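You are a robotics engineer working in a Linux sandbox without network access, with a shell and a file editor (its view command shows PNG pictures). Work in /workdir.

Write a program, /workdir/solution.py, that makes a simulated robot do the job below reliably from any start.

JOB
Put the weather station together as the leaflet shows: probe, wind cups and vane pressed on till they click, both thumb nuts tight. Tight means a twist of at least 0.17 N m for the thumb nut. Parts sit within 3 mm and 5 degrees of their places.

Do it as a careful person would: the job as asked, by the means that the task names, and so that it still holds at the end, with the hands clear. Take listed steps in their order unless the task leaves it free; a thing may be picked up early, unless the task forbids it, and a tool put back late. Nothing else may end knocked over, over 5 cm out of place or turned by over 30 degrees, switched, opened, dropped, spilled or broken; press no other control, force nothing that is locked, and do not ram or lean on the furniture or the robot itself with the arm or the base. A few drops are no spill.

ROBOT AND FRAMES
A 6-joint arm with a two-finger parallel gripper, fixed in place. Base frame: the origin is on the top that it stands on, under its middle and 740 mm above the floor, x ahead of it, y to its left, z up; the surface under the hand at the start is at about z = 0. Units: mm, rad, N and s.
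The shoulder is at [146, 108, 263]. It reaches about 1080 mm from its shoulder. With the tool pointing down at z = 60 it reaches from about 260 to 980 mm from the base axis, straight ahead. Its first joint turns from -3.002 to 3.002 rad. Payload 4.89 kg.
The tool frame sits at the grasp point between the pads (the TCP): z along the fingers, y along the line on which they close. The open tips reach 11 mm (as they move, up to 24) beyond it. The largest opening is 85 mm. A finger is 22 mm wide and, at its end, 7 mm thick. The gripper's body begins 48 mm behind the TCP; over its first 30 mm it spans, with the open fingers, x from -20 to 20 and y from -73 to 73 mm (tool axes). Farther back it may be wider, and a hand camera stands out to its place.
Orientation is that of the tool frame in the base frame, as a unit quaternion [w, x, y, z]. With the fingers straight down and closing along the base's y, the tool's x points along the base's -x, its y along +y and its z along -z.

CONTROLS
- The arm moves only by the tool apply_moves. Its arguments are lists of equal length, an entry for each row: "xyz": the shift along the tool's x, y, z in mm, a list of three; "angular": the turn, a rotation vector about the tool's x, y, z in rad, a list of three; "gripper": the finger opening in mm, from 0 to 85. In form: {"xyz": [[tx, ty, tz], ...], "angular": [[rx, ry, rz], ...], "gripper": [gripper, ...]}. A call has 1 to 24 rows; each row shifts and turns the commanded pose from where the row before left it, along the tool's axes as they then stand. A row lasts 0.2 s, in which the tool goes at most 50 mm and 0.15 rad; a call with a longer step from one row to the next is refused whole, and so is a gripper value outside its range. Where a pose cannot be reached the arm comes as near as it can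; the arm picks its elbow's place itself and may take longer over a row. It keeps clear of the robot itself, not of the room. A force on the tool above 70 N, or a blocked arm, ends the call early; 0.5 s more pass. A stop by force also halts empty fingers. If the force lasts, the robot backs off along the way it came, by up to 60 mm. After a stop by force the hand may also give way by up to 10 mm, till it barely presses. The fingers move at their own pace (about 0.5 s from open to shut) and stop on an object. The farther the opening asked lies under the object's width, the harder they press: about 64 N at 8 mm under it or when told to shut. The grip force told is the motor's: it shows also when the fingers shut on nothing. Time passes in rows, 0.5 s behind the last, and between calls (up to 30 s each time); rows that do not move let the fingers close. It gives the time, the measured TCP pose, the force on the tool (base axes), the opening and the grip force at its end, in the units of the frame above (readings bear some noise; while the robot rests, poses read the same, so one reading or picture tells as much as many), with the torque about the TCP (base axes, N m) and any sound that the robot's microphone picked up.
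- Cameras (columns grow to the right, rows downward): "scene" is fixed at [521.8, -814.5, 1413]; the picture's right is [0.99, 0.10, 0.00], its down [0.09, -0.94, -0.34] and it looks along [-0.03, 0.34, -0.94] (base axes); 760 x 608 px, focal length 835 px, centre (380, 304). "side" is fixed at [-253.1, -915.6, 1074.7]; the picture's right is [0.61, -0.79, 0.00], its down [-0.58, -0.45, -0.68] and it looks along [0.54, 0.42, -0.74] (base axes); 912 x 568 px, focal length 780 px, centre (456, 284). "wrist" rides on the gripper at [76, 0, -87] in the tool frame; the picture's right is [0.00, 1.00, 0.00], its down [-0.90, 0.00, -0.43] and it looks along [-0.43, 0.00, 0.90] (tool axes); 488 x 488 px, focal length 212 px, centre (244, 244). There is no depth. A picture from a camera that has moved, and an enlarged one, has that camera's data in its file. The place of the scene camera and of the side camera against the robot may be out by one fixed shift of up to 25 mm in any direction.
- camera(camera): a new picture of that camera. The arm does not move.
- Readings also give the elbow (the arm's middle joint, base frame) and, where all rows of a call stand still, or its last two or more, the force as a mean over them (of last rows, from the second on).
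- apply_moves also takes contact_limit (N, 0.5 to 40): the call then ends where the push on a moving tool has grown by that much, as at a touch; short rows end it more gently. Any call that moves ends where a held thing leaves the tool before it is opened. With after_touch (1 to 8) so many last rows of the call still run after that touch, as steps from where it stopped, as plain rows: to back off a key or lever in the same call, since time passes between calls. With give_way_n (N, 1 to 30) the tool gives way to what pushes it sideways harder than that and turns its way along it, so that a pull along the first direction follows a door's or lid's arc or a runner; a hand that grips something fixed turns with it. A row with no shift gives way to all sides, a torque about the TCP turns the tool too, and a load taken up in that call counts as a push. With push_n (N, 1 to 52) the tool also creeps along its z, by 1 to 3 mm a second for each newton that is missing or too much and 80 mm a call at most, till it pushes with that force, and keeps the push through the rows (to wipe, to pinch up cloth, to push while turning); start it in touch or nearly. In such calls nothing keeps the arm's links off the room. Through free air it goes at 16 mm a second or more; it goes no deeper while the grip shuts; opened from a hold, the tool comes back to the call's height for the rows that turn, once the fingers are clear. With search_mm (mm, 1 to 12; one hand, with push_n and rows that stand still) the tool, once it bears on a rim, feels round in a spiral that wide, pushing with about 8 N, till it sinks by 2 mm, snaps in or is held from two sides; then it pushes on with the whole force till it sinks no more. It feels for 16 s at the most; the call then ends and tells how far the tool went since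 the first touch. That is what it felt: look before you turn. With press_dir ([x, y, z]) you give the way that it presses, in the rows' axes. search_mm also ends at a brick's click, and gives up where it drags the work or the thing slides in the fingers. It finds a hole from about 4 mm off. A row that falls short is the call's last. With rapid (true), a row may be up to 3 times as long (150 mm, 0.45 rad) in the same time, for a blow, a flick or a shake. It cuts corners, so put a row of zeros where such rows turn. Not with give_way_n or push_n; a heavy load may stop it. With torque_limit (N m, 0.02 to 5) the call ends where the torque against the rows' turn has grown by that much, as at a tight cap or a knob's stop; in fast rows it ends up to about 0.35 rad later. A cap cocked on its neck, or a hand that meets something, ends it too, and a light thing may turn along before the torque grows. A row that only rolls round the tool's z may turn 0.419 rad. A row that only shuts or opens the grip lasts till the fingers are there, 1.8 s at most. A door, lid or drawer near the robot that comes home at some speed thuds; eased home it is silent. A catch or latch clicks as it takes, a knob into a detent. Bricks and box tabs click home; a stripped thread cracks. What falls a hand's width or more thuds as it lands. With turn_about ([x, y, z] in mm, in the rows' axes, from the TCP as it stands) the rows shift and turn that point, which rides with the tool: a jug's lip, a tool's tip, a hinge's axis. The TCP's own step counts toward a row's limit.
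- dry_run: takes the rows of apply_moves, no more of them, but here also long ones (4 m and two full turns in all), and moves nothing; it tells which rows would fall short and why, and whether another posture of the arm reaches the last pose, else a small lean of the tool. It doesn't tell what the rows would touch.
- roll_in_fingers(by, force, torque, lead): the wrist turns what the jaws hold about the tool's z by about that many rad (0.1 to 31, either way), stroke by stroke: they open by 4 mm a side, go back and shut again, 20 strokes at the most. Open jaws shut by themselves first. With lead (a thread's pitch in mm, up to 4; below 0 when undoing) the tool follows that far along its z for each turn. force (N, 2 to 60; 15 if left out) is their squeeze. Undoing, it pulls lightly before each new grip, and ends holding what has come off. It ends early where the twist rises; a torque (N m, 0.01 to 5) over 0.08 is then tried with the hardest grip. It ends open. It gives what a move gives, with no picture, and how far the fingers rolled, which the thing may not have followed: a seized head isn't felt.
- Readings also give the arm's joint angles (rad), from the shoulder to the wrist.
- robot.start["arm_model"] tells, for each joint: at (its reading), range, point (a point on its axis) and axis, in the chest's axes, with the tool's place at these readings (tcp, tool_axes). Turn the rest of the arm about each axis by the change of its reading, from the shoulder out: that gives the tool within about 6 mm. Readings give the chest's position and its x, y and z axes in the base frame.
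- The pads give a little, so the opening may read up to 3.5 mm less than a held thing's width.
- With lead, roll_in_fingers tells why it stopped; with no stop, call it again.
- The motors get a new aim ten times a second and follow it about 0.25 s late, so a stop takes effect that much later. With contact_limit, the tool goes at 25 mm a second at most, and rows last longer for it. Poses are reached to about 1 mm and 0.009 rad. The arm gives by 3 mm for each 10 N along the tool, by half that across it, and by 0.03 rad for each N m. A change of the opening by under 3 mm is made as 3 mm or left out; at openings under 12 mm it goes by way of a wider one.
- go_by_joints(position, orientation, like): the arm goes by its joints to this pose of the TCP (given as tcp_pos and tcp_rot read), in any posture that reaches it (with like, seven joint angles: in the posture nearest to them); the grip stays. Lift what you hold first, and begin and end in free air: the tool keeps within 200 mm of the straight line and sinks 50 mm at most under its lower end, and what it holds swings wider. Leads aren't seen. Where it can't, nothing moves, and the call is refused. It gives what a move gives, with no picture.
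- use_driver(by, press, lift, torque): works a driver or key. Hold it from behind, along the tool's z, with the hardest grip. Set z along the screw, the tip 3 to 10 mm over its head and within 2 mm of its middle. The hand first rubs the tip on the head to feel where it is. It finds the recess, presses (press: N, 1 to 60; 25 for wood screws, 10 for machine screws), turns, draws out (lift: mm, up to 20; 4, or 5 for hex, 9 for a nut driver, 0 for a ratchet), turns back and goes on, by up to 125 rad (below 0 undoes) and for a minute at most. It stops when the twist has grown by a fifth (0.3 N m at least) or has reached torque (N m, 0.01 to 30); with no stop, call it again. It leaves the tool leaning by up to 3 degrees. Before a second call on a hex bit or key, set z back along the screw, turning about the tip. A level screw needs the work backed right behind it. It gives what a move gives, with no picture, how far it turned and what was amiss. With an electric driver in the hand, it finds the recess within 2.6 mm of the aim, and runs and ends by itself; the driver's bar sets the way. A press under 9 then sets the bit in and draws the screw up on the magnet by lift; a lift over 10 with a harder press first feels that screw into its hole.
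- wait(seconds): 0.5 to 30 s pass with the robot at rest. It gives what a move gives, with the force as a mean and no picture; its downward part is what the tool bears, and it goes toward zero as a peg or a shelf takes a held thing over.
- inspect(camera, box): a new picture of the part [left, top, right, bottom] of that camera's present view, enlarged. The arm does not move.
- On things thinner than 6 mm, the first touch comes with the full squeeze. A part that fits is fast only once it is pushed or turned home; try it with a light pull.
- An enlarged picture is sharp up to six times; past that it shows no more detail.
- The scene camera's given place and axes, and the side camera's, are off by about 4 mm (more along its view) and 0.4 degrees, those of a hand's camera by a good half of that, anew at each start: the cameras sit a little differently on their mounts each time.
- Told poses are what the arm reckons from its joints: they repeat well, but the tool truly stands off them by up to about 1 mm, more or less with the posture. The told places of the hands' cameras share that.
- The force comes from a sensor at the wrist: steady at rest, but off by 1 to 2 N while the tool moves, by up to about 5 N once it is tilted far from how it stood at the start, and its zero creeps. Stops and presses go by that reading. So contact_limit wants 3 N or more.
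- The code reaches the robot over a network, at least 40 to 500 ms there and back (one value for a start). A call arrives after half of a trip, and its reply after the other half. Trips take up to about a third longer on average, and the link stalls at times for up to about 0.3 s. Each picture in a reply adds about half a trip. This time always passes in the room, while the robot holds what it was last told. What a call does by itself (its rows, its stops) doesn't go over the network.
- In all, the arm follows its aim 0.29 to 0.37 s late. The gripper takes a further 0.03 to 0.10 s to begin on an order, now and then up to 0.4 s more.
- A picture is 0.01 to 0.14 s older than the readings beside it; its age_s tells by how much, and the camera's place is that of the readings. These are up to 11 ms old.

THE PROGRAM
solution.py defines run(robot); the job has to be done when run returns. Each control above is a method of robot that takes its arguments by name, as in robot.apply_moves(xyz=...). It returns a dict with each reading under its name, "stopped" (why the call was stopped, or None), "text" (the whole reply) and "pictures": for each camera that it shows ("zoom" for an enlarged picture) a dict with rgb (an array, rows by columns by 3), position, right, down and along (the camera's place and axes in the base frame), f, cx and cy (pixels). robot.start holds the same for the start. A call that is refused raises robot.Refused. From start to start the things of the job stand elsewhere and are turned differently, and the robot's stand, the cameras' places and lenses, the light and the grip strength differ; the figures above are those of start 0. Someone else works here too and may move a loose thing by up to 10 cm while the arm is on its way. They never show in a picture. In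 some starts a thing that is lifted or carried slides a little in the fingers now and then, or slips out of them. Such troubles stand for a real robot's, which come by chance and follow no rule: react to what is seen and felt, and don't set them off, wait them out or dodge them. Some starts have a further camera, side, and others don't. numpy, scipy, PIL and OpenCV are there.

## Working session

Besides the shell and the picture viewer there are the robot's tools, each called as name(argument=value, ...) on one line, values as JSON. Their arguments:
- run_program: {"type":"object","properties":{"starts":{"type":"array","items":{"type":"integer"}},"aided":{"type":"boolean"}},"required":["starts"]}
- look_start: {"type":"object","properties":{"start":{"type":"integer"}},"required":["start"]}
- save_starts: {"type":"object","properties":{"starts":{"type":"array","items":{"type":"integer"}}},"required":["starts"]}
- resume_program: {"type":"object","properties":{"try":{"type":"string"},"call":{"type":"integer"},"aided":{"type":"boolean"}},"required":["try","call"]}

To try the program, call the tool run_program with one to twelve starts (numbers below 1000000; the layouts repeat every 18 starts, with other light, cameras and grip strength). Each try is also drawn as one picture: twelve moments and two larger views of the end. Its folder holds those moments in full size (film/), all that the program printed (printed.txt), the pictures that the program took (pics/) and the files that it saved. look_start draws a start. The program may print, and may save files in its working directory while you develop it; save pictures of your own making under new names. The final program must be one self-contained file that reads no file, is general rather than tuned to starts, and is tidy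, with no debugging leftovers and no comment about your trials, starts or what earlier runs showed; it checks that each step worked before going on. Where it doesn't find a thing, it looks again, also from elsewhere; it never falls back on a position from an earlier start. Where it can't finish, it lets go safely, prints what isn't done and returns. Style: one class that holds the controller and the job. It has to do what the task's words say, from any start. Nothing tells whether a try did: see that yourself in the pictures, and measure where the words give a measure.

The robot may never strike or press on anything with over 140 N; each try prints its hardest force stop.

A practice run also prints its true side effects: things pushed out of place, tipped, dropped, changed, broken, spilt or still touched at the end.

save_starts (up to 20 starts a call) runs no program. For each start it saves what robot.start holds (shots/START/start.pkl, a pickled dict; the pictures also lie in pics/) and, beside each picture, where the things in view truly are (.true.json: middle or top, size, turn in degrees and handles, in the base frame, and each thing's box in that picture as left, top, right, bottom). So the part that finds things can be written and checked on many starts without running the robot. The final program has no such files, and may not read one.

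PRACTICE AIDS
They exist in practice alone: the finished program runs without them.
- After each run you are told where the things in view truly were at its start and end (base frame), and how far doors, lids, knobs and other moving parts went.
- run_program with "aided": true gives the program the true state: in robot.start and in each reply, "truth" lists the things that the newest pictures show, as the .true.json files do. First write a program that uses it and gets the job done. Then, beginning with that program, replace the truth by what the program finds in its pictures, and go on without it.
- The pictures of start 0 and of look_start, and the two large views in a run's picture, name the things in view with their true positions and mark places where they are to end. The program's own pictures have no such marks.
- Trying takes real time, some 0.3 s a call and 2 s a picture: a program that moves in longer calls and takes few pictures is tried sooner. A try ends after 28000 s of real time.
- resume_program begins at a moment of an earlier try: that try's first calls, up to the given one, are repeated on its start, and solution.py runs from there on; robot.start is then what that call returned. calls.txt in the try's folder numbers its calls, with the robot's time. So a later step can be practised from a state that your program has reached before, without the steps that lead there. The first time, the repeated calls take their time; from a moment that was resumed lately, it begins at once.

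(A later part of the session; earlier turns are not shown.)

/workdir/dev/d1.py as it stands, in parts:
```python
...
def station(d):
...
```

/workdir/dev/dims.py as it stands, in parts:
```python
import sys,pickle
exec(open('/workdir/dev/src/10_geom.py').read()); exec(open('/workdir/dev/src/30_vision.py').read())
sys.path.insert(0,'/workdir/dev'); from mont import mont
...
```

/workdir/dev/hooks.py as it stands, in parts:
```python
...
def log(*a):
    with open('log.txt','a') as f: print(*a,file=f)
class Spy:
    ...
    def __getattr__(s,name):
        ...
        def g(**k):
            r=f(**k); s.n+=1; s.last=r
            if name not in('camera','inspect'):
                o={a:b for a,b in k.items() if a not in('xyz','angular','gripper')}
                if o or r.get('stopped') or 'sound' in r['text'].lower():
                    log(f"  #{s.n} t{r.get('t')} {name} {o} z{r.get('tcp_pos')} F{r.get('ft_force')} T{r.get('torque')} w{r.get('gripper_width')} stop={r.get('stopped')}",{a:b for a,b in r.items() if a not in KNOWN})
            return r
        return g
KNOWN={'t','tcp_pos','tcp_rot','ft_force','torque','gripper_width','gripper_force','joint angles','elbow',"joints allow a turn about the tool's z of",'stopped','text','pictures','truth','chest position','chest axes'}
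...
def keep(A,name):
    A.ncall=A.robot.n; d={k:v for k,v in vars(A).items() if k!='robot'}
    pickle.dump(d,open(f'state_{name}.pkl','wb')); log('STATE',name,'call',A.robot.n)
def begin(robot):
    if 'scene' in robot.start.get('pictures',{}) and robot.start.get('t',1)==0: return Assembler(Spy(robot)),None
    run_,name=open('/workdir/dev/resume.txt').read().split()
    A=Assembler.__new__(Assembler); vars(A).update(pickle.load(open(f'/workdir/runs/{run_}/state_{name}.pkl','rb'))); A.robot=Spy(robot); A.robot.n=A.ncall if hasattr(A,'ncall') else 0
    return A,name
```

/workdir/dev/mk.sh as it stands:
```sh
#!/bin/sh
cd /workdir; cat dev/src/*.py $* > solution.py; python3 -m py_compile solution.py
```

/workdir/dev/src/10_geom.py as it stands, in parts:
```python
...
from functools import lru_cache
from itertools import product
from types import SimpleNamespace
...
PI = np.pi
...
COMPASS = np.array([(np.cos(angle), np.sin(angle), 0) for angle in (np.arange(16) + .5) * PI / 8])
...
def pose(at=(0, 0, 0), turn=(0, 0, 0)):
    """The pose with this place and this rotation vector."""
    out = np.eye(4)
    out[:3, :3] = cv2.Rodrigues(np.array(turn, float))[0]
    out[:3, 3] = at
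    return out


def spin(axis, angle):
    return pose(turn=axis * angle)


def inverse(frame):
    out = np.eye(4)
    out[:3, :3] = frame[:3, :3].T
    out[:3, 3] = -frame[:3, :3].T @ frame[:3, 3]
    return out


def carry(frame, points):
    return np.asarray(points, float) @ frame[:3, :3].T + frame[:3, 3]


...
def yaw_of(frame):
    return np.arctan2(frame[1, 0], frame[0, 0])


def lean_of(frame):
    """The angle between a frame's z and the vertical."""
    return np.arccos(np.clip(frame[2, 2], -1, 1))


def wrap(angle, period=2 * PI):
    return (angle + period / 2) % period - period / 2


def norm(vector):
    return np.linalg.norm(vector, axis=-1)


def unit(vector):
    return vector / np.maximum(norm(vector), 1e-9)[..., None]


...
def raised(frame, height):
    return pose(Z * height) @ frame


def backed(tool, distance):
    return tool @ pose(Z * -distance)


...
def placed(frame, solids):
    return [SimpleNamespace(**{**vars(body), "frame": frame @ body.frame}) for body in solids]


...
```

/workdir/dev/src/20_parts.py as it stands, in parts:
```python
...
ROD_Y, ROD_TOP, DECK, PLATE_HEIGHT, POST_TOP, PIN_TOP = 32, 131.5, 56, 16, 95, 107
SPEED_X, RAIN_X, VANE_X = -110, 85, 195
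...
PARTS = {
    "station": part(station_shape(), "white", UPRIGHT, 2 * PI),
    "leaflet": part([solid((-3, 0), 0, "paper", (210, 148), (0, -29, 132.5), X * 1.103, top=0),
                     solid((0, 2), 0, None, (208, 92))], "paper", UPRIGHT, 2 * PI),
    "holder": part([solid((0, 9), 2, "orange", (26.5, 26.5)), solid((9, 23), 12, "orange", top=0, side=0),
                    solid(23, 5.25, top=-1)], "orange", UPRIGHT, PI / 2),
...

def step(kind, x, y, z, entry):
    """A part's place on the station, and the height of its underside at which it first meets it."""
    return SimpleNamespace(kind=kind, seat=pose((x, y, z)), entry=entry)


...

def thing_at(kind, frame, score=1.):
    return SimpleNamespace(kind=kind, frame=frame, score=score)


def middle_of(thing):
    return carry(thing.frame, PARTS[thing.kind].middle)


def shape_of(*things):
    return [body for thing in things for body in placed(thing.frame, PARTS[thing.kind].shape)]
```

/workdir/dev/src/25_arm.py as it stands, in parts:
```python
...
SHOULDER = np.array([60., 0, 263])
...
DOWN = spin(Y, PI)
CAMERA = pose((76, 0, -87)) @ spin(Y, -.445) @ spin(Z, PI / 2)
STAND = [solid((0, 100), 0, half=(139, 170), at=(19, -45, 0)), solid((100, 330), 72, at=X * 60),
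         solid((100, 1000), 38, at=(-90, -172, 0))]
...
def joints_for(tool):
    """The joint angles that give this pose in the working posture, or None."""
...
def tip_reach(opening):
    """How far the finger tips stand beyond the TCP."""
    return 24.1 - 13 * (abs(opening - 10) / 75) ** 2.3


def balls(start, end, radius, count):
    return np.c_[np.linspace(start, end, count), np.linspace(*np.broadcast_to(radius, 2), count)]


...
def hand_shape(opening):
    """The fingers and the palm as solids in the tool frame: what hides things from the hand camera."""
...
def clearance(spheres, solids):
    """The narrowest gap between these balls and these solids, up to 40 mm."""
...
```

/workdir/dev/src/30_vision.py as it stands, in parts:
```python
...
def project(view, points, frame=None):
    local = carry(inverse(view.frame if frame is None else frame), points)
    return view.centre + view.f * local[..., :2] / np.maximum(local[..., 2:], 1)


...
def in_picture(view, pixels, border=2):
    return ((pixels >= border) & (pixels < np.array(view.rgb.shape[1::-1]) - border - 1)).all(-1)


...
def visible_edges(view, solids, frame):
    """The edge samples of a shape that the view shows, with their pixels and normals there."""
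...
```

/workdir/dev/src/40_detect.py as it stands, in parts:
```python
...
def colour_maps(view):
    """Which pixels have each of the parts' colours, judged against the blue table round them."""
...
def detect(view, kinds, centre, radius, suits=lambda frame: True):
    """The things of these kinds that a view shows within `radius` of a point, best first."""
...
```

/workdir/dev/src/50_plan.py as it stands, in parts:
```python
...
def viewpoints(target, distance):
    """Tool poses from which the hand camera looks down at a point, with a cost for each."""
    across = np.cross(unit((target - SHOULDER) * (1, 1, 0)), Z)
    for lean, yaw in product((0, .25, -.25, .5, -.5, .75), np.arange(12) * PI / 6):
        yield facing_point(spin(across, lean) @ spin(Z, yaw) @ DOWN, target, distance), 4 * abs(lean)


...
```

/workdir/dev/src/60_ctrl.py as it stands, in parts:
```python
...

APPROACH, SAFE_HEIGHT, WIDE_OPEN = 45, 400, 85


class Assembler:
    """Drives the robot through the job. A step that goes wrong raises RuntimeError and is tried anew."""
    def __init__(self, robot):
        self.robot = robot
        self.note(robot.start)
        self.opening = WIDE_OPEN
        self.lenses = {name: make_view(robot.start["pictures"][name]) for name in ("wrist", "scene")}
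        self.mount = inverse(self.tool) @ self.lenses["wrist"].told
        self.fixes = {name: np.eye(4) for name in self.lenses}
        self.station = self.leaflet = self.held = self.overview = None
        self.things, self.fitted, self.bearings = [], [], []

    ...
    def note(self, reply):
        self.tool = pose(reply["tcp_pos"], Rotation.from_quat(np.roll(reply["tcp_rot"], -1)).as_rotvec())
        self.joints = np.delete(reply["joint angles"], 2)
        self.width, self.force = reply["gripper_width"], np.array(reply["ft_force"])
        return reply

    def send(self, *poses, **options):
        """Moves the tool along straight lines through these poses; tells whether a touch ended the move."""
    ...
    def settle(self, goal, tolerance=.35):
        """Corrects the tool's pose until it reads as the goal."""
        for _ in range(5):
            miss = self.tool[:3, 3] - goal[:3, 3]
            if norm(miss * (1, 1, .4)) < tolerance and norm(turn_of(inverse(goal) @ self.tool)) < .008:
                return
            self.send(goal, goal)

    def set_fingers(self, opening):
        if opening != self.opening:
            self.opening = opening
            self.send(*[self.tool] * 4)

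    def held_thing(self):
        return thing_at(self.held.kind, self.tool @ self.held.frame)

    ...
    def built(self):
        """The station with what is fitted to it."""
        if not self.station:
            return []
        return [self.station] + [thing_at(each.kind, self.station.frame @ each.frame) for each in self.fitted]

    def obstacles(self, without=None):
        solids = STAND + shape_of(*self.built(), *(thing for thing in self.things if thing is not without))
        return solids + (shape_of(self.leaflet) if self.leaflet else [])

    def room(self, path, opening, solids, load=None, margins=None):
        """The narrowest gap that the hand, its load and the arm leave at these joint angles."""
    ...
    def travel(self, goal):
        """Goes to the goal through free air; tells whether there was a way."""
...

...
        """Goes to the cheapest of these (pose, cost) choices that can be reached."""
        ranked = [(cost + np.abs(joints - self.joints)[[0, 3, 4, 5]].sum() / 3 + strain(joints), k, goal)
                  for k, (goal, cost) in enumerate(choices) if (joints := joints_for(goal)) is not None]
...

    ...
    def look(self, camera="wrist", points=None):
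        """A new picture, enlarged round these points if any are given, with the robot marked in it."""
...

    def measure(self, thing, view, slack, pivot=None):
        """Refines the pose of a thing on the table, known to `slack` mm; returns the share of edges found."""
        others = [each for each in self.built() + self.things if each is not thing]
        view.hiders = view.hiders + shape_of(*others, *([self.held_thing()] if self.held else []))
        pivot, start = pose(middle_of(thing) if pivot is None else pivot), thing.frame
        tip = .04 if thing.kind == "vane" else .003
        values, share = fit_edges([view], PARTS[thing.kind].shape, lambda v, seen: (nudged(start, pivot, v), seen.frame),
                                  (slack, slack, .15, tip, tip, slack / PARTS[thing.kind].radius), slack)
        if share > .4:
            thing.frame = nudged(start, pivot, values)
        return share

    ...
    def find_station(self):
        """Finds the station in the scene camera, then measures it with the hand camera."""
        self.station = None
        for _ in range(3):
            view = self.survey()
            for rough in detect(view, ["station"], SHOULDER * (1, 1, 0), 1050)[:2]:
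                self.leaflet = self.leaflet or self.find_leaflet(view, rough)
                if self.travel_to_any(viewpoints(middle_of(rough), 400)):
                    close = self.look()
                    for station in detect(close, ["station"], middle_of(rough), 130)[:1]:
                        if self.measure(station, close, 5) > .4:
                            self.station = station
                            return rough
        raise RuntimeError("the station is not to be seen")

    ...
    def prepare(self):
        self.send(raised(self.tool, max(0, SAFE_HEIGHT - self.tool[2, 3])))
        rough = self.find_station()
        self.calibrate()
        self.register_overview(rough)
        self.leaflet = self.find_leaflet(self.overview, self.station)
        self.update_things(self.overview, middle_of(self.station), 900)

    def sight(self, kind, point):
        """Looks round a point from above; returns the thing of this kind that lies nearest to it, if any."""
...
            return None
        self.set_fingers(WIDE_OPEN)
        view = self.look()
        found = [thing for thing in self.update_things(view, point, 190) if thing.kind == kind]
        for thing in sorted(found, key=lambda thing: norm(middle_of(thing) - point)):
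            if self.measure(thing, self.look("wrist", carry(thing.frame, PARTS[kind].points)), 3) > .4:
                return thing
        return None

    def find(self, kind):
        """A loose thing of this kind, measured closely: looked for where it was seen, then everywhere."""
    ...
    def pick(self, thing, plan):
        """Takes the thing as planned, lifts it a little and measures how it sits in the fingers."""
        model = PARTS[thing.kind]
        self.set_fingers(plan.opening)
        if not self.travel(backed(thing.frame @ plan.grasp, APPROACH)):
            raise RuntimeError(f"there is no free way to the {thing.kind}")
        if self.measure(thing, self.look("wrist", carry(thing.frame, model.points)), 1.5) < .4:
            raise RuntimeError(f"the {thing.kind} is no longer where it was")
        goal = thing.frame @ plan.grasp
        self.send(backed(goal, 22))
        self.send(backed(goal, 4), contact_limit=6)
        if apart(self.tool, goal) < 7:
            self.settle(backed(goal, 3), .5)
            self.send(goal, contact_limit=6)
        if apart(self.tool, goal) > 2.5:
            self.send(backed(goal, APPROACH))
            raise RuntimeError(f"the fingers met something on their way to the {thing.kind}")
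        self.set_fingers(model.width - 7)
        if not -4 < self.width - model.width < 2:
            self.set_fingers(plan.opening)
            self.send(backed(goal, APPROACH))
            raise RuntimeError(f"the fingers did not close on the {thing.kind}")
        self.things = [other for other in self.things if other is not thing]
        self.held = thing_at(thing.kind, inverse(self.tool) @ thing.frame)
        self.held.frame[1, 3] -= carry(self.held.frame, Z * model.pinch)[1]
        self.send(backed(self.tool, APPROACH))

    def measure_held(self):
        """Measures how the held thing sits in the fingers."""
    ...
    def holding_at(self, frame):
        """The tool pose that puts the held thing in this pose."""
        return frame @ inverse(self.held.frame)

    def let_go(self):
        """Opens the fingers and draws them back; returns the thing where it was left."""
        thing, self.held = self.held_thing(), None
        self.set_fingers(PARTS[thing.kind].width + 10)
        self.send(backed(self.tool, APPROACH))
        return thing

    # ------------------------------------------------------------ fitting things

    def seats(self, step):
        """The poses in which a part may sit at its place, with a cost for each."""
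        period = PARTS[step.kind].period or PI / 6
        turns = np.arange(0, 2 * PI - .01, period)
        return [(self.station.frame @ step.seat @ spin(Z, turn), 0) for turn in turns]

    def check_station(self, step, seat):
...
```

View /workdir/dev/view/a.png

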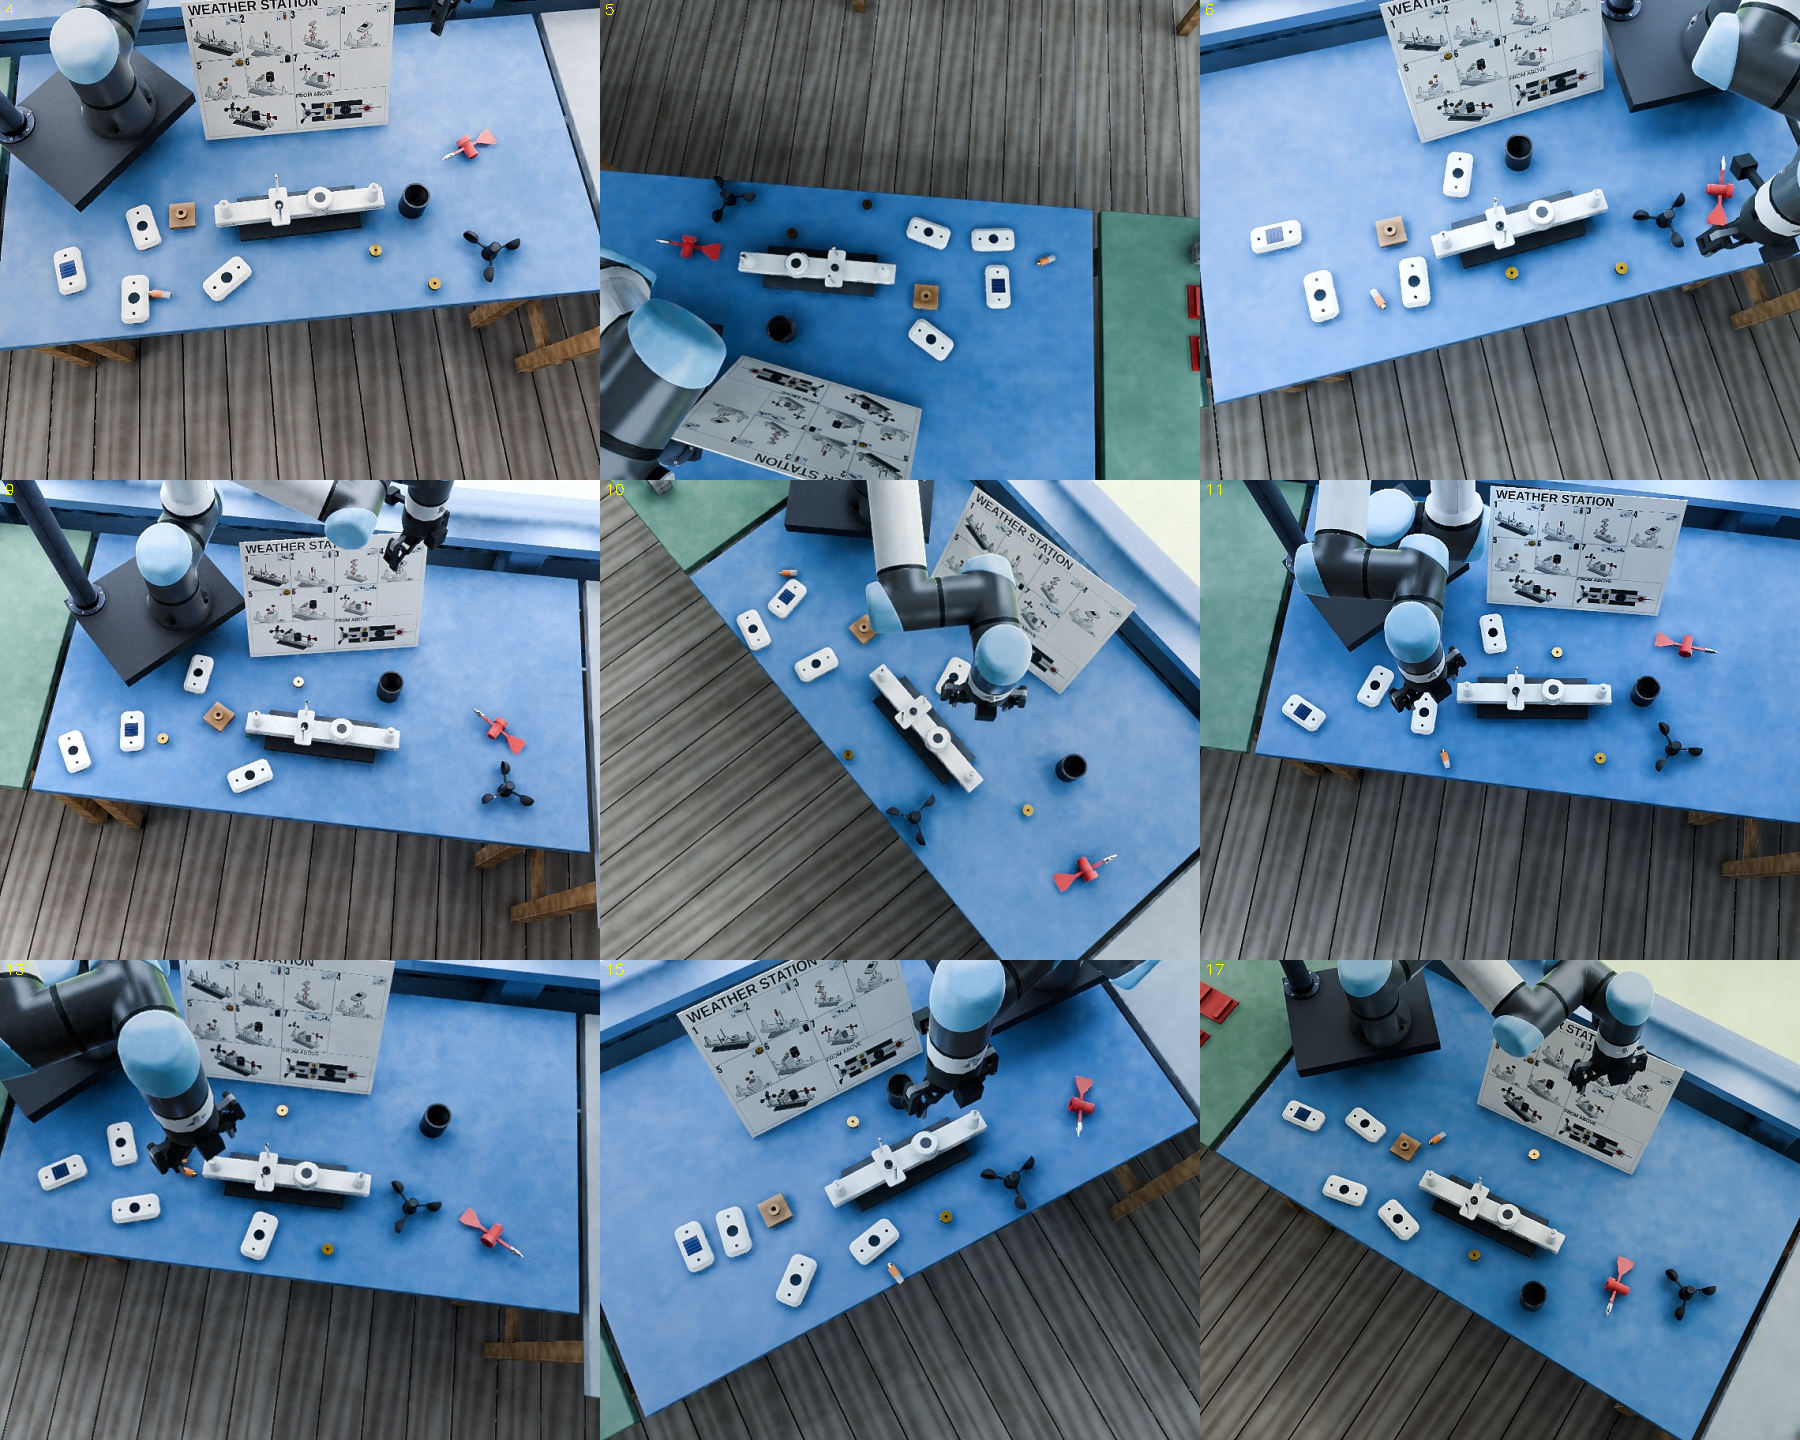

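```bash
cd /workdir; python3 - <<'EOF'
p='dev/src/20_parts.py'; s=open(p).read()
a=s.index("def step(kind"); b=s.index("def thing_at")
s=s[:a]+'''def step(name, kind, at, entry, rest=0., fastening=None):
    """A part's seat on the station. It first meets the station at the height `entry`, and when merely
    set on it rests `rest` above its seat, to be fastened there by a "click" or a "thread"."""
    return SimpleNamespace(name=name, kind=kind, seat=pose(at), rise=entry - at[2], rest=rest, fastening=fastening)


STEPS = [step("probe", "probe", (0, 0, 57), 66, 5, "click"),
         *(step(f"louver plate {k + 1}", "plate", (0, 0, DECK + k * PLATE_HEIGHT), ROD_TOP) for k in range(3)),
         step("solar lid", "lid", (0, 0, DECK + 3 * PLATE_HEIGHT), ROD_TOP),
         *(step(f"thumb nut {k + 1}", "nut", (0, y, DECK + 4 * PLATE_HEIGHT), ROD_TOP, 5.7, "thread")
           for k, y in enumerate((-ROD_Y, ROD_Y))),
         step("rain funnel", "funnel", (RAIN_X, 0, 64), 76),
         step("wind cups", "wheel", (SPEED_X, 0, POST_TOP), PIN_TOP, 1.6, "click"),
         step("wind vane", "vane", (VANE_X, 0, POST_TOP), PIN_TOP, 1.6, "click")]


'''+s[b:]
open(p,'w').write(s)

p='dev/src/60_ctrl.py'; s=open(p).read()
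s=s.replace('''APPROACH, SAFE_HEIGHT, WIDE_OPEN = 45, 400, 85
''','''APPROACH, SAFE_HEIGHT, WIDE_OPEN = 45, 400, 85
NUT_TORQUE, THREAD_PITCH, PRESS_FORCE = .26, 1, 54
''')
s=s.replace('''        self.robot = robot
        self.note(robot.start)
''','''        self.robot, self.clicked = robot, False
        self.note(robot.start)
''')
s=s.replace('''np.array(reply["ft_force"])
        return reply
''','''np.array(reply["ft_force"])
        self.clicked |= any(sound in str(reply.get("heard")) for sound in ("snap", "click"))
        return reply
''')
s=s.replace('''    def travel_to_any(self, choices):
        """Goes to the cheapest of these (pose, cost) choices that can be reached."""''','''    def travel_to_any(self, choices, suits=lambda goal: True):
        """Goes to the cheapest of these (pose, cost) choices that suits and can be reached."""''')
s=s.replace("return any(self.travel(goal) for cost, _, goal in sorted(ranked)[:30] if cost < 99)",
"return any(map(self.travel, islice((goal for cost, _, goal in sorted(ranked) if cost < 99 and suits(goal)), 30)))")
s=s.replace('''    def measure(self, thing, view, slack, pivot=None):
        """Refines the pose of a thing on the table, known to `slack` mm; returns the share of edges found."""
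        others = [each for each in self.built() + self.things if each is not thing]
''','''    def look_down_at(self, point, distance):
        """Takes the hand camera to where nothing hides this point from it; tells whether there was a way."""
        hiders = STAND + (shape_of(self.leaflet) if self.leaflet else [])

        def unhidden(tool):
            sight_line = balls(point + Z * 15, carry(tool, CAMERA[:3, 3]), 0, 40)
            return clearance(sight_line, hiders) > 8

        return self.travel_to_any(viewpoints(point, distance), unhidden)

    def measure(self, thing, view, slack, pivot=None, lift=.15):
        """Refines the pose of a thing, known to `slack` mm across and `lift` upward; returns the share of edges found."""
        others = [each for each in self.built() + self.things if each is not thing]
''')
s=s.replace('''        tip = .04 if thing.kind == "vane" else .003
''','''        tip = .04 if thing.kind == "vane" else lift / 50
''').replace("(slack, slack, .15, tip, tip,","(slack, slack, lift, tip, tip,")
s=s.replace("if self.travel_to_any(viewpoints(middle_of(rough), 400)):","if self.look_down_at(middle_of(rough), 400):")
s=s.replace("if not self.travel_to_any(viewpoints(point * (1, 1, 0), 270)):","if not self.look_down_at(point * (1, 1, 0), 270):")
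s=s.replace('''        self.send(backed(self.tool, APPROACH))

    def measure_held''','''        self.send(raised(self.tool, 14 if thing.frame[2, 3] > DECK else 2))
        self.send(backed(self.tool, APPROACH))
        self.measure_held()

    def measure_held''')
a=s.index("    # ------------------------------------------------------------ fitting things")
s=s[:a]+'''    def parking(self, kind):
        """The poses in which a thing can lie on bare table in easy reach, with a cost for each."""
        model, solids, spots = PARTS[kind], self.obstacles(), []
        bare = colour_maps(self.overview)["table"] > 0
        for x, y in product(range(-360, 450, 40), range(-200, 250, 40)):
            spot = carry(self.station.frame, (x, y, 0))
            pixels = project(self.overview, spot + COMPASS * (model.radius + 25)).astype(int)
            if in_picture(self.overview, pixels).all() and bare[pixels[:, 1], pixels[:, 0]].mean() > .9:
                gap = clearance(balls(spot, spot + Z * 60, model.radius + 30, 3), solids)
                spots.append((abs(norm((spot - SHOULDER)[:2]) - 600) / 100 - gap / 15 + 3, x, y, gap))
        spots = [(cost, self.station.frame @ pose((x, y, 0))) for cost, x, y, gap in sorted(spots) if gap > -10][:15:3]
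        return [(spot @ spin(Z, turn) @ pose(-carry(rest, model.middle) * (1, 1, 0)) @ rest, cost)
                for (cost, spot), rest, turn in product(spots, model.rests, np.arange(12) * PI / 6)]

    def put_down(self, step):
        """Lays the held thing on the table, if possible so that it can be fitted from there."""
        solids = self.obstacles()
        goals = [(raised(tool, 25), cost + 3 * (PI - lean_of(tool)) ** 2) for frame, cost in self.parking(step.kind)
                 for tool in [self.holding_at(frame)]]

        def roomy(goal):
            return self.room([joints_for(raised(goal, -25)), joints_for(backed(goal, 25))], self.width + 10, solids) > -.5

        def handy(goal):
            thing = thing_at(step.kind, raised(goal, -25) @ self.held.frame)
            return roomy(goal) and self.plan(thing, self.seats(step), step.rise)

        if not (self.travel_to_any(sorted(goals, key=lambda goal: goal[1])[:40], handy) or self.travel_to_any(goals, roomy)):
            raise RuntimeError(f"there is nowhere to put the {step.kind} down")
        if not self.send(raised(self.tool, -33), contact_limit=4) and self.room([self.joints], 0, []) > 3:
            raise RuntimeError(f"the {step.kind} did not meet the table")
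        self.things.append(self.let_go())

    # ------------------------------------------------------------ fitting things

    def seats(self, step):
        """The poses in which a part may be set on its place, with a cost for each; the vane may be turned later."""
        period = PARTS[step.kind].period
        turns = np.arange(0, 2 * PI - .01, period if 0 < period < 2 * PI else PI / 6)
        return [(self.station.frame @ step.seat @ spin(Z, turn), 2 * (period == 2 * PI and turn > 0)) for turn in turns]

    def check_station(self, step, seat):
        """Measures the station afresh round a place, with the held thing carried above or just beside it."""
        hover = self.holding_at(raised(self.station.frame @ seat, step.rise + 25))
        away = unit((hover[:3, 3] - carry(hover, CAMERA[:3, 3])) * (1, 1, 0))
        mark = step.seat[:3, 3] + Z * step.rise

        def edges_shown(tool):
            hiders = placed(tool, hand_shape(self.width) + shape_of(self.held)) + shape_of(*self.built()[1:])
            view = SimpleNamespace(**{**vars(self.lenses["wrist"]), "frame": tool @ self.mount, "hiders": hiders})
            seen = visible_edges(view, PARTS["station"].shape, self.station.frame)
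            return (seen.scale * np.exp(-norm(seen.points - mark) / 40)).sum()

        if not any(map(self.travel, sorted((pose(away * shift) @ hover for shift in (0, 25, 50, 75)),
                                           key=edges_shown, reverse=True))):
            raise RuntimeError("there is no free way to the station")
        points = carry(self.station.frame, mark + np.array(list(product((-50, 50), (-45, 45), (-30, 0)))))
        if self.measure(self.station, self.look("wrist", points), 1.5, carry(self.station.frame, mark)) < .4:
            raise RuntimeError("the station is no longer where it was")

    def set_on(self, step, seat):
        """Lowers the held thing onto its place by touch; where it catches at the entry, tries round about."""
        for attempt, offset in enumerate((0 * X, 0 * X, X, -X, Y, -Y)):
            if attempt < 2:
                self.check_station(step, seat)
            frame = self.station.frame @ pose(.9 * offset) @ seat
            if not self.travel(self.holding_at(raised(frame, step.rise + 15))):
                raise RuntimeError(f"there is no free way to the {step.name}'s place")
            self.measure_held()
            above = self.holding_at(raised(frame, step.rise + 3))
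            if not self.send(above, contact_limit=5):
                self.settle(above)
                self.send(raised(self.tool, -step.rise - 7), contact_limit=7)
            if (inverse(frame) @ self.held_thing().frame)[2, 3] < step.rest + 1.8:
                return
            self.send(raised(above, 12), contact_limit=15)
        raise RuntimeError(f"the {step.name} does not go on")

    def press(self, limit):
        """Pushes straight down in small steps until it clicks or the force reaches the limit, then eases off."""
        start, unloaded, depth = self.tool, self.force, 0
        while not self.clicked and depth < 36 and norm(self.force - unloaded) < limit:
            depth += 2
            self.send(*[raised(self.tool, -2)] * 2)
        self.send(raised(self.tool, depth - (start - self.tool)[2, 3]))

    def misfit(self, step, frame):
        """How far a part in this pose, in the station's frame, is off its seat: across, upward and in angle."""
        off, period = inverse(step.seat) @ frame, PARTS[step.kind].period
        return norm(off[:2, 3]), off[2, 3], max(lean_of(off), abs(wrap(yaw_of(off), period)) if period else 0)

    def bring(self, step, thing):
        """Takes a part to its place and leaves it there; where it lies awkwardly, only lays it somewhere better."""
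        plan = self.plan(thing, self.seats(step), step.rise)
        if not plan:
            plan = self.plan(thing, self.parking(thing.kind), 0)
            if not plan:
                raise RuntimeError(f"the fingers cannot get at the {step.name}")
            self.pick(thing, plan)
            return self.put_down(step)
        seat = inverse(self.station.frame) @ plan.target
        self.pick(thing, plan)
        self.clicked = False
        self.set_on(step, seat)
        if step.fastening == "click" and self.misfit(step, seat)[2] < .05:
            self.press(24)
        self.fitted.append(thing_at(step.kind, inverse(self.station.frame) @ self.let_go().frame))

    def check_part(self):
        """Measures the part last set on the station; where it is not there, forgets it and says so."""
        part_on = self.fitted.pop()
        thing = thing_at(part_on.kind, self.station.frame @ part_on.frame)
        self.things.append(thing)
        seen = self.look_down_at(middle_of(thing), 190)
        self.things.pop()
        if seen and self.measure(thing, self.look("wrist", carry(thing.frame, PARTS[thing.kind].points)), 1.5, lift=1.5) > .4:
            self.fitted.append(thing_at(thing.kind, inverse(self.station.frame) @ thing.frame))
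        else:
            raise RuntimeError(f"the {thing.kind} is not on the station")

    def hover_over(self, step, height, opening):
        """Takes the upright hand above a part's place, with these open fingers' tips `height` above its seat."""
        goal = self.station.frame @ step.seat @ pose(Z * (height + tip_reach(opening)))
        if not self.travel_to_any((goal @ spin(Z, turn) @ DOWN, 0) for turn in np.arange(12) * PI / 6):
            raise RuntimeError(f"there is no free way to the {step.name}")
        self.set_fingers(opening)
        return goal @ spin(Z, yaw_of(inverse(goal) @ self.tool @ DOWN)) @ DOWN

    def press_home(self, step):
        """Presses on the part's top with the shut fingers until it clicks."""
        top = PARTS[step.kind].shape[0].z[0] + max(body.z[1] for body in PARTS[step.kind].shape if not body.frame[:3, 3].any())
        above = self.hover_over(step, top + 40, 0)
        self.send(backed(above, -40 + step.rest + 5))
        self.settle(backed(above, -40 + step.rest + 5))
        self.send(backed(above, -44), contact_limit=4)
        self.press(PRESS_FORCE)
        self.send(above)
        if not self.clicked:
            raise RuntimeError(f"the {step.name} did not click")

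    def tighten(self, step):
        """Runs the nut down its rod until the twist reaches the torque."""
        model, height = PARTS["nut"], self.misfit(step, self.fitted[-1].frame)[1]
        above = self.hover_over(step, height + model.pinch - model.bite + APPROACH, model.width + 10)
        self.send(backed(above, 16 - APPROACH))
        self.settle(backed(above, 16 - APPROACH))
        if self.send(backed(above, -APPROACH), contact_limit=6):
            raise RuntimeError(f"the fingers met something at the {step.name}")
        self.settle(backed(above, -APPROACH))
        for _ in range(3):
            reply = self.note(self.robot.roll_in_fingers(by=25, force=15, torque=NUT_TORQUE, lead=THREAD_PITCH))
            if reply["stopped"] or (inverse(self.station.frame @ step.seat) @ self.tool)[2, 3] < tip_reach(model.width) + 1.5:
                break
        self.opening = model.width + 10
        self.send(backed(self.tool, APPROACH))
        self.fitted[-1].frame = step.seat
        if "torque" not in str(reply["stopped"]):
            raise RuntimeError(f"the {step.name} did not come tight")

    # ------------------------------------------------------------ the job

    def recover(self, step):
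        """Gets the hand clear and empty, and makes sure of where the station is."""
        if self.held and self.width < PARTS[self.held.kind].width - 4.5:
            self.held = None
        if not self.held:
            self.set_fingers(min(WIDE_OPEN, self.width + 6))
            self.send(backed(self.tool, 25), contact_limit=20)
        self.send(raised(self.tool, np.clip(190 - self.tool[2, 3], 0, 110)), contact_limit=20)
        if not self.look_down_at(middle_of(self.station), 400):
            raise RuntimeError("there is no free way to the station")
        view, known = self.look(), self.station.frame
        if self.measure(self.station, view, 3) < .5:
            self.station.frame = known
            for found in detect(view, ["station"], middle_of(self.station), 200, lambda frame: frame[:3, 0] @ known[:3, 0] > .5)[:1]:
                self.station.frame = raised(found.frame, known[2, 3])
                self.measure(self.station, self.look(), 5)
        if self.held:
            self.put_down(step)

    def fit(self, index, step):
        """Carries out one step of the leaflet, in as many rounds as it takes."""
        trouble, fastened = None, not step.fastening
        for _ in range(12):
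            try:
                if trouble:
                    self.recover(step)
                trouble = None
                if len(self.fitted) == index:
                    self.bring(step, self.find(step.kind))
                    continue
                self.check_part()
                across, upward, angle = self.misfit(step, self.fitted[-1].frame)
                fastened |= step.fastening == "click" and self.clicked
                if across < 2 and angle < .07 and upward < 1.5 and fastened:
                    return
                if across < 2 and angle < (.07 if step.kind == "vane" else .12) and step.fastening:
                    (self.press_home if step.fastening == "click" else self.tighten)(step)
                    fastened = True
                else:
                    self.things.append(thing_at(step.kind, self.station.frame @ self.fitted.pop().frame))
                    self.bring(step, self.things[-1])
            except (RuntimeError, self.robot.Refused) as error:
                trouble = error
                print(f"{step.name}: {error}")
        raise RuntimeError(f"the {step.name} could not be fitted")

    def work(self):
        done = 0
        try:
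            self.prepare()
            for done, step in enumerate(STEPS):
                self.fit(done, step)
            done = len(STEPS)
        except (RuntimeError, self.robot.Refused) as error:
            print(f"Stopped: {error}. Not done: {', '.join(step.name for step in STEPS[done:])}.")
        if done == len(STEPS):
            print("The weather station is assembled.")


def run(robot):
    Assembler(robot).work()
'''
open(p,'w').write(s)
p='dev/src/10_geom.py'; s=open(p).read()
s=s.replace("from itertools import product","from itertools import islice, product")
open(p,'w').write(s)
EOF
cat > dev/e6.py <<'EOF'


# full job with logging; FAST skips the run-down of the nuts
FAST=True
def _wrap(name):
    f=getattr(Assembler,name)
    def g(self,*a,**k):
        t0=time.time()
        if name=='fit': keep(self,f's{a[0]}')
        log(f'>{name}',*[getattr(x,'name',getattr(x,'kind',x if isinstance(x,str) else '')) for x in a],f'#{self.robot.n}')
        try: r=f(self,*a,**k)
        except Exception as e:
            log(f'!{name}',repr(e)[:200]); raise
        if name=='check_part': log('  misfit',np.round(self.misfit(STEPS[len(self.fitted)-1],self.fitted[-1].frame),3),'clicked',self.clicked)
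        if name=='find': log('  at',middle_of(r).round(),'r',norm((middle_of(r)-SHOULDER)[:2]).round())
        if name=='pick': log('  width',self.width,'lean',np.degrees(PI-lean_of(self.tool)).round())
        if name=='prepare': log('  station',self.station.frame[:3,3].round(1),np.degrees(yaw_of(self.station.frame)).round(1),[(t.kind,middle_of(t)[:2].round().tolist(),round(float(t.score),2)) for t in self.things+[self.leaflet] if t])
        if name in('fit','prepare'): log(f'  real {time.time()-t0:.0f}')
        return r
    setattr(Assembler,name,g)
for _n in 'prepare fit find pick put_down set_on press check_part press_home tighten recover survey nudge'.split():
    if hasattr(Assembler,_n): _wrap(_n)
def run(robot):
    A,at=begin(robot)
    if FAST:
        fit0=Assembler.fit
        def fit(self,index,step):
            if step.kind=='nut':
                step=SimpleNamespace(**{**vars(step),'fastening':None,'seat':raised(step.seat,step.rest),'rest':0,'rise':step.rise-step.rest})
                STEPS[index]=step
            fit0(self,index,step)
        Assembler.fit=fit
    if at:
        A.prepare=lambda:None; first=int(at[1:]); f1=A.fit
        A.fit=lambda i,s: f1(i,s) if i>=first else None
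    try: A.work()
    except Exception:
        import traceback; log(traceback.format_exc()[-900:]); print('CRASH')
EOF
python3 - <<'EOF'
p='/workdir/dev/hooks.py'; s=open(p).read()
s=s.replace("d={k:v for k,v in vars(A).items() if k!='robot'}","d={k:v for k,v in vars(A).items() if k!='robot' and not callable(v)}")
s=s.replace("if o or r.get('stopped') or 'sound' in r['text'].lower():","if r.get('stopped') or 'heard' in r or name!='apply_moves':")
s=s.replace("""stop={r.get('stopped')}",""","""stop={str(r.get('stopped')).replace('the force on the tool changed by as much as was asked','TOUCH').split(';')[0]}",""")
s=s.replace("if a not in KNOWN})\n            return r","if a not in KNOWN and not a.startswith('stopped')})\n            return r")
open(p,'w').write(s)
EOF
dev/mk.sh dev/hooks.py dev/e6.py
```

```text
(no output)
```

run_program(starts=[55,56,57,62])

```text
start 55: the program ran to its end; ended at 742 s after 448 calls; force stops 0; side effects: none; picture: runs/021_start55/film.png
truly, at the start (base frame, mm): weather station base middle [476.0, -229.0, 66.0], turned 175.0 degrees; louver plate middle [792.0, -264.0, 8.0], turned -87.0 degrees; louver plate middle [717.0, 28.0, 8.0], turned 122.0 degrees; louver plate middle [851.0, -12.0, 8.0], turned -25.0 degrees; solar lid middle [955.0, 16.0, 9.0], turned 11.0 degrees; rain funnel middle [363.0, -97.0, 30.0], turned -173.0 degrees; temperature probe middle [696.0, -183.0, 8.0], turned 147.0 degrees; thumb nut middle [618.0, 47.0, 7.0], turned 18.0 degrees; thumb nut middle [549.0, -53.0, 7.0], turned -97.0 degrees; wind cup wheel middle [368.0, 21.0, 25.0], turned 87.0 degrees; wind vane middle [184.0, -307.0, 14.0], turned 77.0 degrees; weather station leaflet middle [516.0, -421.0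, 133.0], turned -177.0 degrees
truly, at the end (base frame, mm): weather station base middle [476.0, -229.0, 66.0], turned 175.0 degrees; louver plate middle [519.0, -232.0, 80.0], turned 174.0 degrees; louver plate middle [519.0, -233.0, 64.0], turned -5.0 degrees; louver plate middle [518.0, -233.0, 96.0], turned 175.0 degrees; solar lid middle [518.0, -233.0, 113.0], turned -5.0 degrees; rain funnel middle [434.0, -225.0, 94.0], turned -179.0 degrees; temperature probe middle [519.0, -233.0, 80.0], turned -8.0 degrees; thumb nut middle [516.0, -264.0, 133.0], turned -46.0 degrees; thumb nut middle [522.0, -201.0, 133.0], turned -159.0 degrees; wind cup wheel middle [636.0, -231.0, 120.0], turned 55.0 degrees; wind vane middle [324.0, -215.0, 120.0], turned 174.0 degrees; weather station leaflet middle [516.0, -421.0, 133.0], turned -177.0 degrees; probe holder middle [750.0, -140.0, 12.0], turned 180.0 degrees
The weather station is assembled.

start 56: the program ran to its end; ended at 614 s after 344 calls; force stops 0; side effects: none; picture: runs/021_start56/film.png
truly, at the start (base frame, mm): weather station base middle [600.0, 122.0, 66.0], turned -136.0 degrees; louver plate middle [233.0, -118.0, 8.0], turned -47.0 degrees; louver plate middle [465.0, -98.0, 8.0], turned -110.0 degrees; louver plate middle [436.0, -232.0, 8.0], turned 8.0 degrees; solar lid middle [213.0, -297.0, 9.0], turned 15.0 degrees; rain funnel middle [571.0, 272.0, 30.0], turned -2.0 degrees; temperature probe middle [560.0, -70.0, 8.0], turned -99.0 degrees; thumb nut middle [438.0, 89.0, 7.0], turned -120.0 degrees; thumb nut middle [688.0, 37.0, 7.0], turned 0.0 degrees; wind cup wheel middle [871.0, 290.0, 25.0], turned -53.0 degrees; wind vane middle [796.0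, 480.0, 14.0], turned 171.0 degrees; probe holder middle [361.0, -7.0, 12.0], turned 45.0 degrees
truly, at the end (base frame, mm): weather station base middle [600.0, 122.0, 66.0], turned -136.0 degrees; louver plate middle [262.0, -178.0, 8.0], turned -49.0 degrees; louver plate middle [631.0, 152.0, 80.0], turned -136.0 degrees; louver plate middle [631.0, 152.0, 64.0], turned 44.0 degrees; solar lid middle [213.0, -297.0, 9.0], turned 15.0 degrees; rain funnel middle [571.0, 272.0, 30.0], turned -2.0 degrees; temperature probe middle [631.0, 151.0, 80.0], turned -136.0 degrees; thumb nut middle [438.0, 89.0, 7.0], turned -120.0 degrees; thumb nut middle [688.0, 37.0, 7.0], turned 0.0 degrees; wind cup wheel middle [871.0, 290.0, 25.0], turned -53.0 degrees; wind vane middle [796.0, 480.0, 14.0], turned 171.0 degrees; probe holder middle [361.0, -7.0, 12.0], turned 45.0 degrees
louver plate 3: the plate is no longer where it was
louver plate 3: the fingers met something on their way to the plate
louver plate 3: the fingers met something on their way to the plate
louver plate 3: the fingers met something on their way to the plate
louver plate 3: the fingers met something on their way to the plate
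louver plate 3: the fingers met something on their way to the plate
louver plate 3: the fingers met something on their way to the plate
louver plate 3: the fingers met something on their way to the plate
louver plate 3: the fingers met something on their way to the plate
louver plate 3: the fingers met something on their way to the plate
louver plate 3: the fingers met something on their way to the plate
louver plate 3: the fingers met something on their way to the plate
Stopped: the louver plate 3 could not be fitted. Not done: louver plate 3, solar lid, thumb nut 1, thumb nut 2, rain funnel, wind cups, wind vane.

start 57: the program ran to its end; ended at 724 s after 510 calls; force stops 0; side effects: none; picture: runs/021_start57/film.png
truly, at the start (base frame, mm): weather station base middle [529.0, 215.0, 66.0], turned 20.0 degrees; louver plate middle [287.0, -71.0, 8.0], turned 46.0 degrees; louver plate middle [461.0, -73.0, 8.0], turned 38.0 degrees; louver plate middle [384.0, -210.0, 8.0], turned 4.0 degrees; solar lid middle [225.0, -228.0, 9.0], turned -132.0 degrees; rain funnel middle [827.0, 210.0, 30.0], turned -163.0 degrees; temperature probe middle [448.0, -145.0, 8.0], turned 143.0 degrees; thumb nut middle [650.0, 72.0, 7.0], turned -51.0 degrees; thumb nut middle [718.0, 121.0, 7.0], turned 9.0 degrees; wind cup wheel middle [826.0, 402.0, 25.0], turned 126.0 degrees; wind vane middle [617.0, 559.0, 14.0], turned -131.0 degrees; probe holder middle [361.0, -7.0, 12.0], turned 45.0 degrees
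truly, at the end (base frame, mm): weather station base middle [529.0, 215.0, 66.0], turned 20.0 degrees; louver plate middle [490.0, 201.0, 96.0], turned 20.0 degrees; louver plate middle [490.0, 201.0, 64.0], turned 20.0 degrees; louver plate middle [490.0, 201.0, 80.0], turned 20.0 degrees; solar lid middle [489.0, 201.0, 113.0], turned -160.0 degrees; rain funnel middle [569.0, 231.0, 94.0], turned -144.0 degrees; temperature probe middle [489.0, 200.0, 80.0], turned -15.0 degrees; thumb nut middle [500.0, 171.0, 133.0], turned -34.0 degrees; thumb nut middle [478.0, 231.0, 133.0], turned 33.0 degrees; wind cup wheel middle [376.0, 171.0, 120.0], turned 140.0 degrees; wind vane middle [617.0, 559.0, 14.0], turned -131.0 degrees; weather station leaflet middle [282.0, 339.0, 133.0], turned 42.0 degrees; probe holder middle [361.0, -7.0, 12.0], turned 45.0 degrees
wind cups: the station is no longer where it was
wind cups: the wind cups does not go on
Stopped: the wind cups could not be fitted. Not done: wind cups, wind vane.

start 62: the program ran to its end; ended at 1111 s after 720 calls; force stops 0; side effects: station vane is still touched; picture: runs/021_start62/film.png
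truly, at the start (base frame, mm): weather station base middle [576.0, 163.0, 66.0], turned 42.0 degrees; louver plate middle [242.0, -302.0, 8.0], turned 90.0 degrees; louver plate middle [414.0, -73.0, 8.0], turned -51.0 degrees; louver plate middle [463.0, -179.0, 8.0], turned 35.0 degrees; solar lid middle [328.0, -230.0, 9.0], turned -132.0 degrees; rain funnel middle [507.0, 311.0, 30.0], turned 18.0 degrees; temperature probe middle [571.0, 2.0, 8.0], turned 41.0 degrees; thumb nut middle [735.0, 65.0, 7.0], turned 147.0 degrees; thumb nut middle [381.0, 119.0, 7.0], turned -122.0 degrees; wind cup wheel middle [773.0, 349.0, 25.0], turned 50.0 degrees; wind vane middle [813.0, 484.0, 14.0], turned -53.0 degrees; weather station leaflet middle [303.0, 371.0, 133.0], turned 52.0 degrees
truly, at the end (base frame, mm): weather station base middle [576.0, 162.0, 66.0], turned 41.0 degrees; louver plate middle [544.0, 134.0, 96.0], turned 42.0 degrees; louver plate middle [544.0, 134.0, 80.0], turned -138.0 degrees; louver plate middle [545.0, 135.0, 64.0], turned 41.0 degrees; solar lid middle [544.0, 134.0, 113.0], turned -138.0 degrees; rain funnel middle [608.0, 190.0, 94.0], turned 0.0 degrees; temperature probe middle [544.0, 134.0, 81.0], turned -137.0 degrees; thumb nut middle [523.0, 158.0, 133.0], turned 129.0 degrees; thumb nut middle [566.0, 110.0, 133.0], turned -139.0 degrees; wind cup wheel middle [472.0, 70.0, 120.0], turned 41.0 degrees; wind vane middle [743.0, 210.0, 151.0], turned 42.0 degrees
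wind vane: the vane does not sit in the fingers as it should
wind vane: stopped in row 1: the arm was blocked; the commanded pose is now the measured one
wind vane: the station is no longer where it was
wind vane: the station is no longer where it was
wind vane: the wind vane does not go on
wind vane: the wind vane does not go on
wind vane: the fingers met something on their way to the vane
wind vane: the fingers met something on their way to the vane
wind vane: the fingers met something on their way to the vane
wind vane: the station is no longer where it was
wind vane: the station is no longer where it was
wind vane: the station is no longer where it was
Stopped: the wind vane could not be fitted. Not done: wind vane.
```

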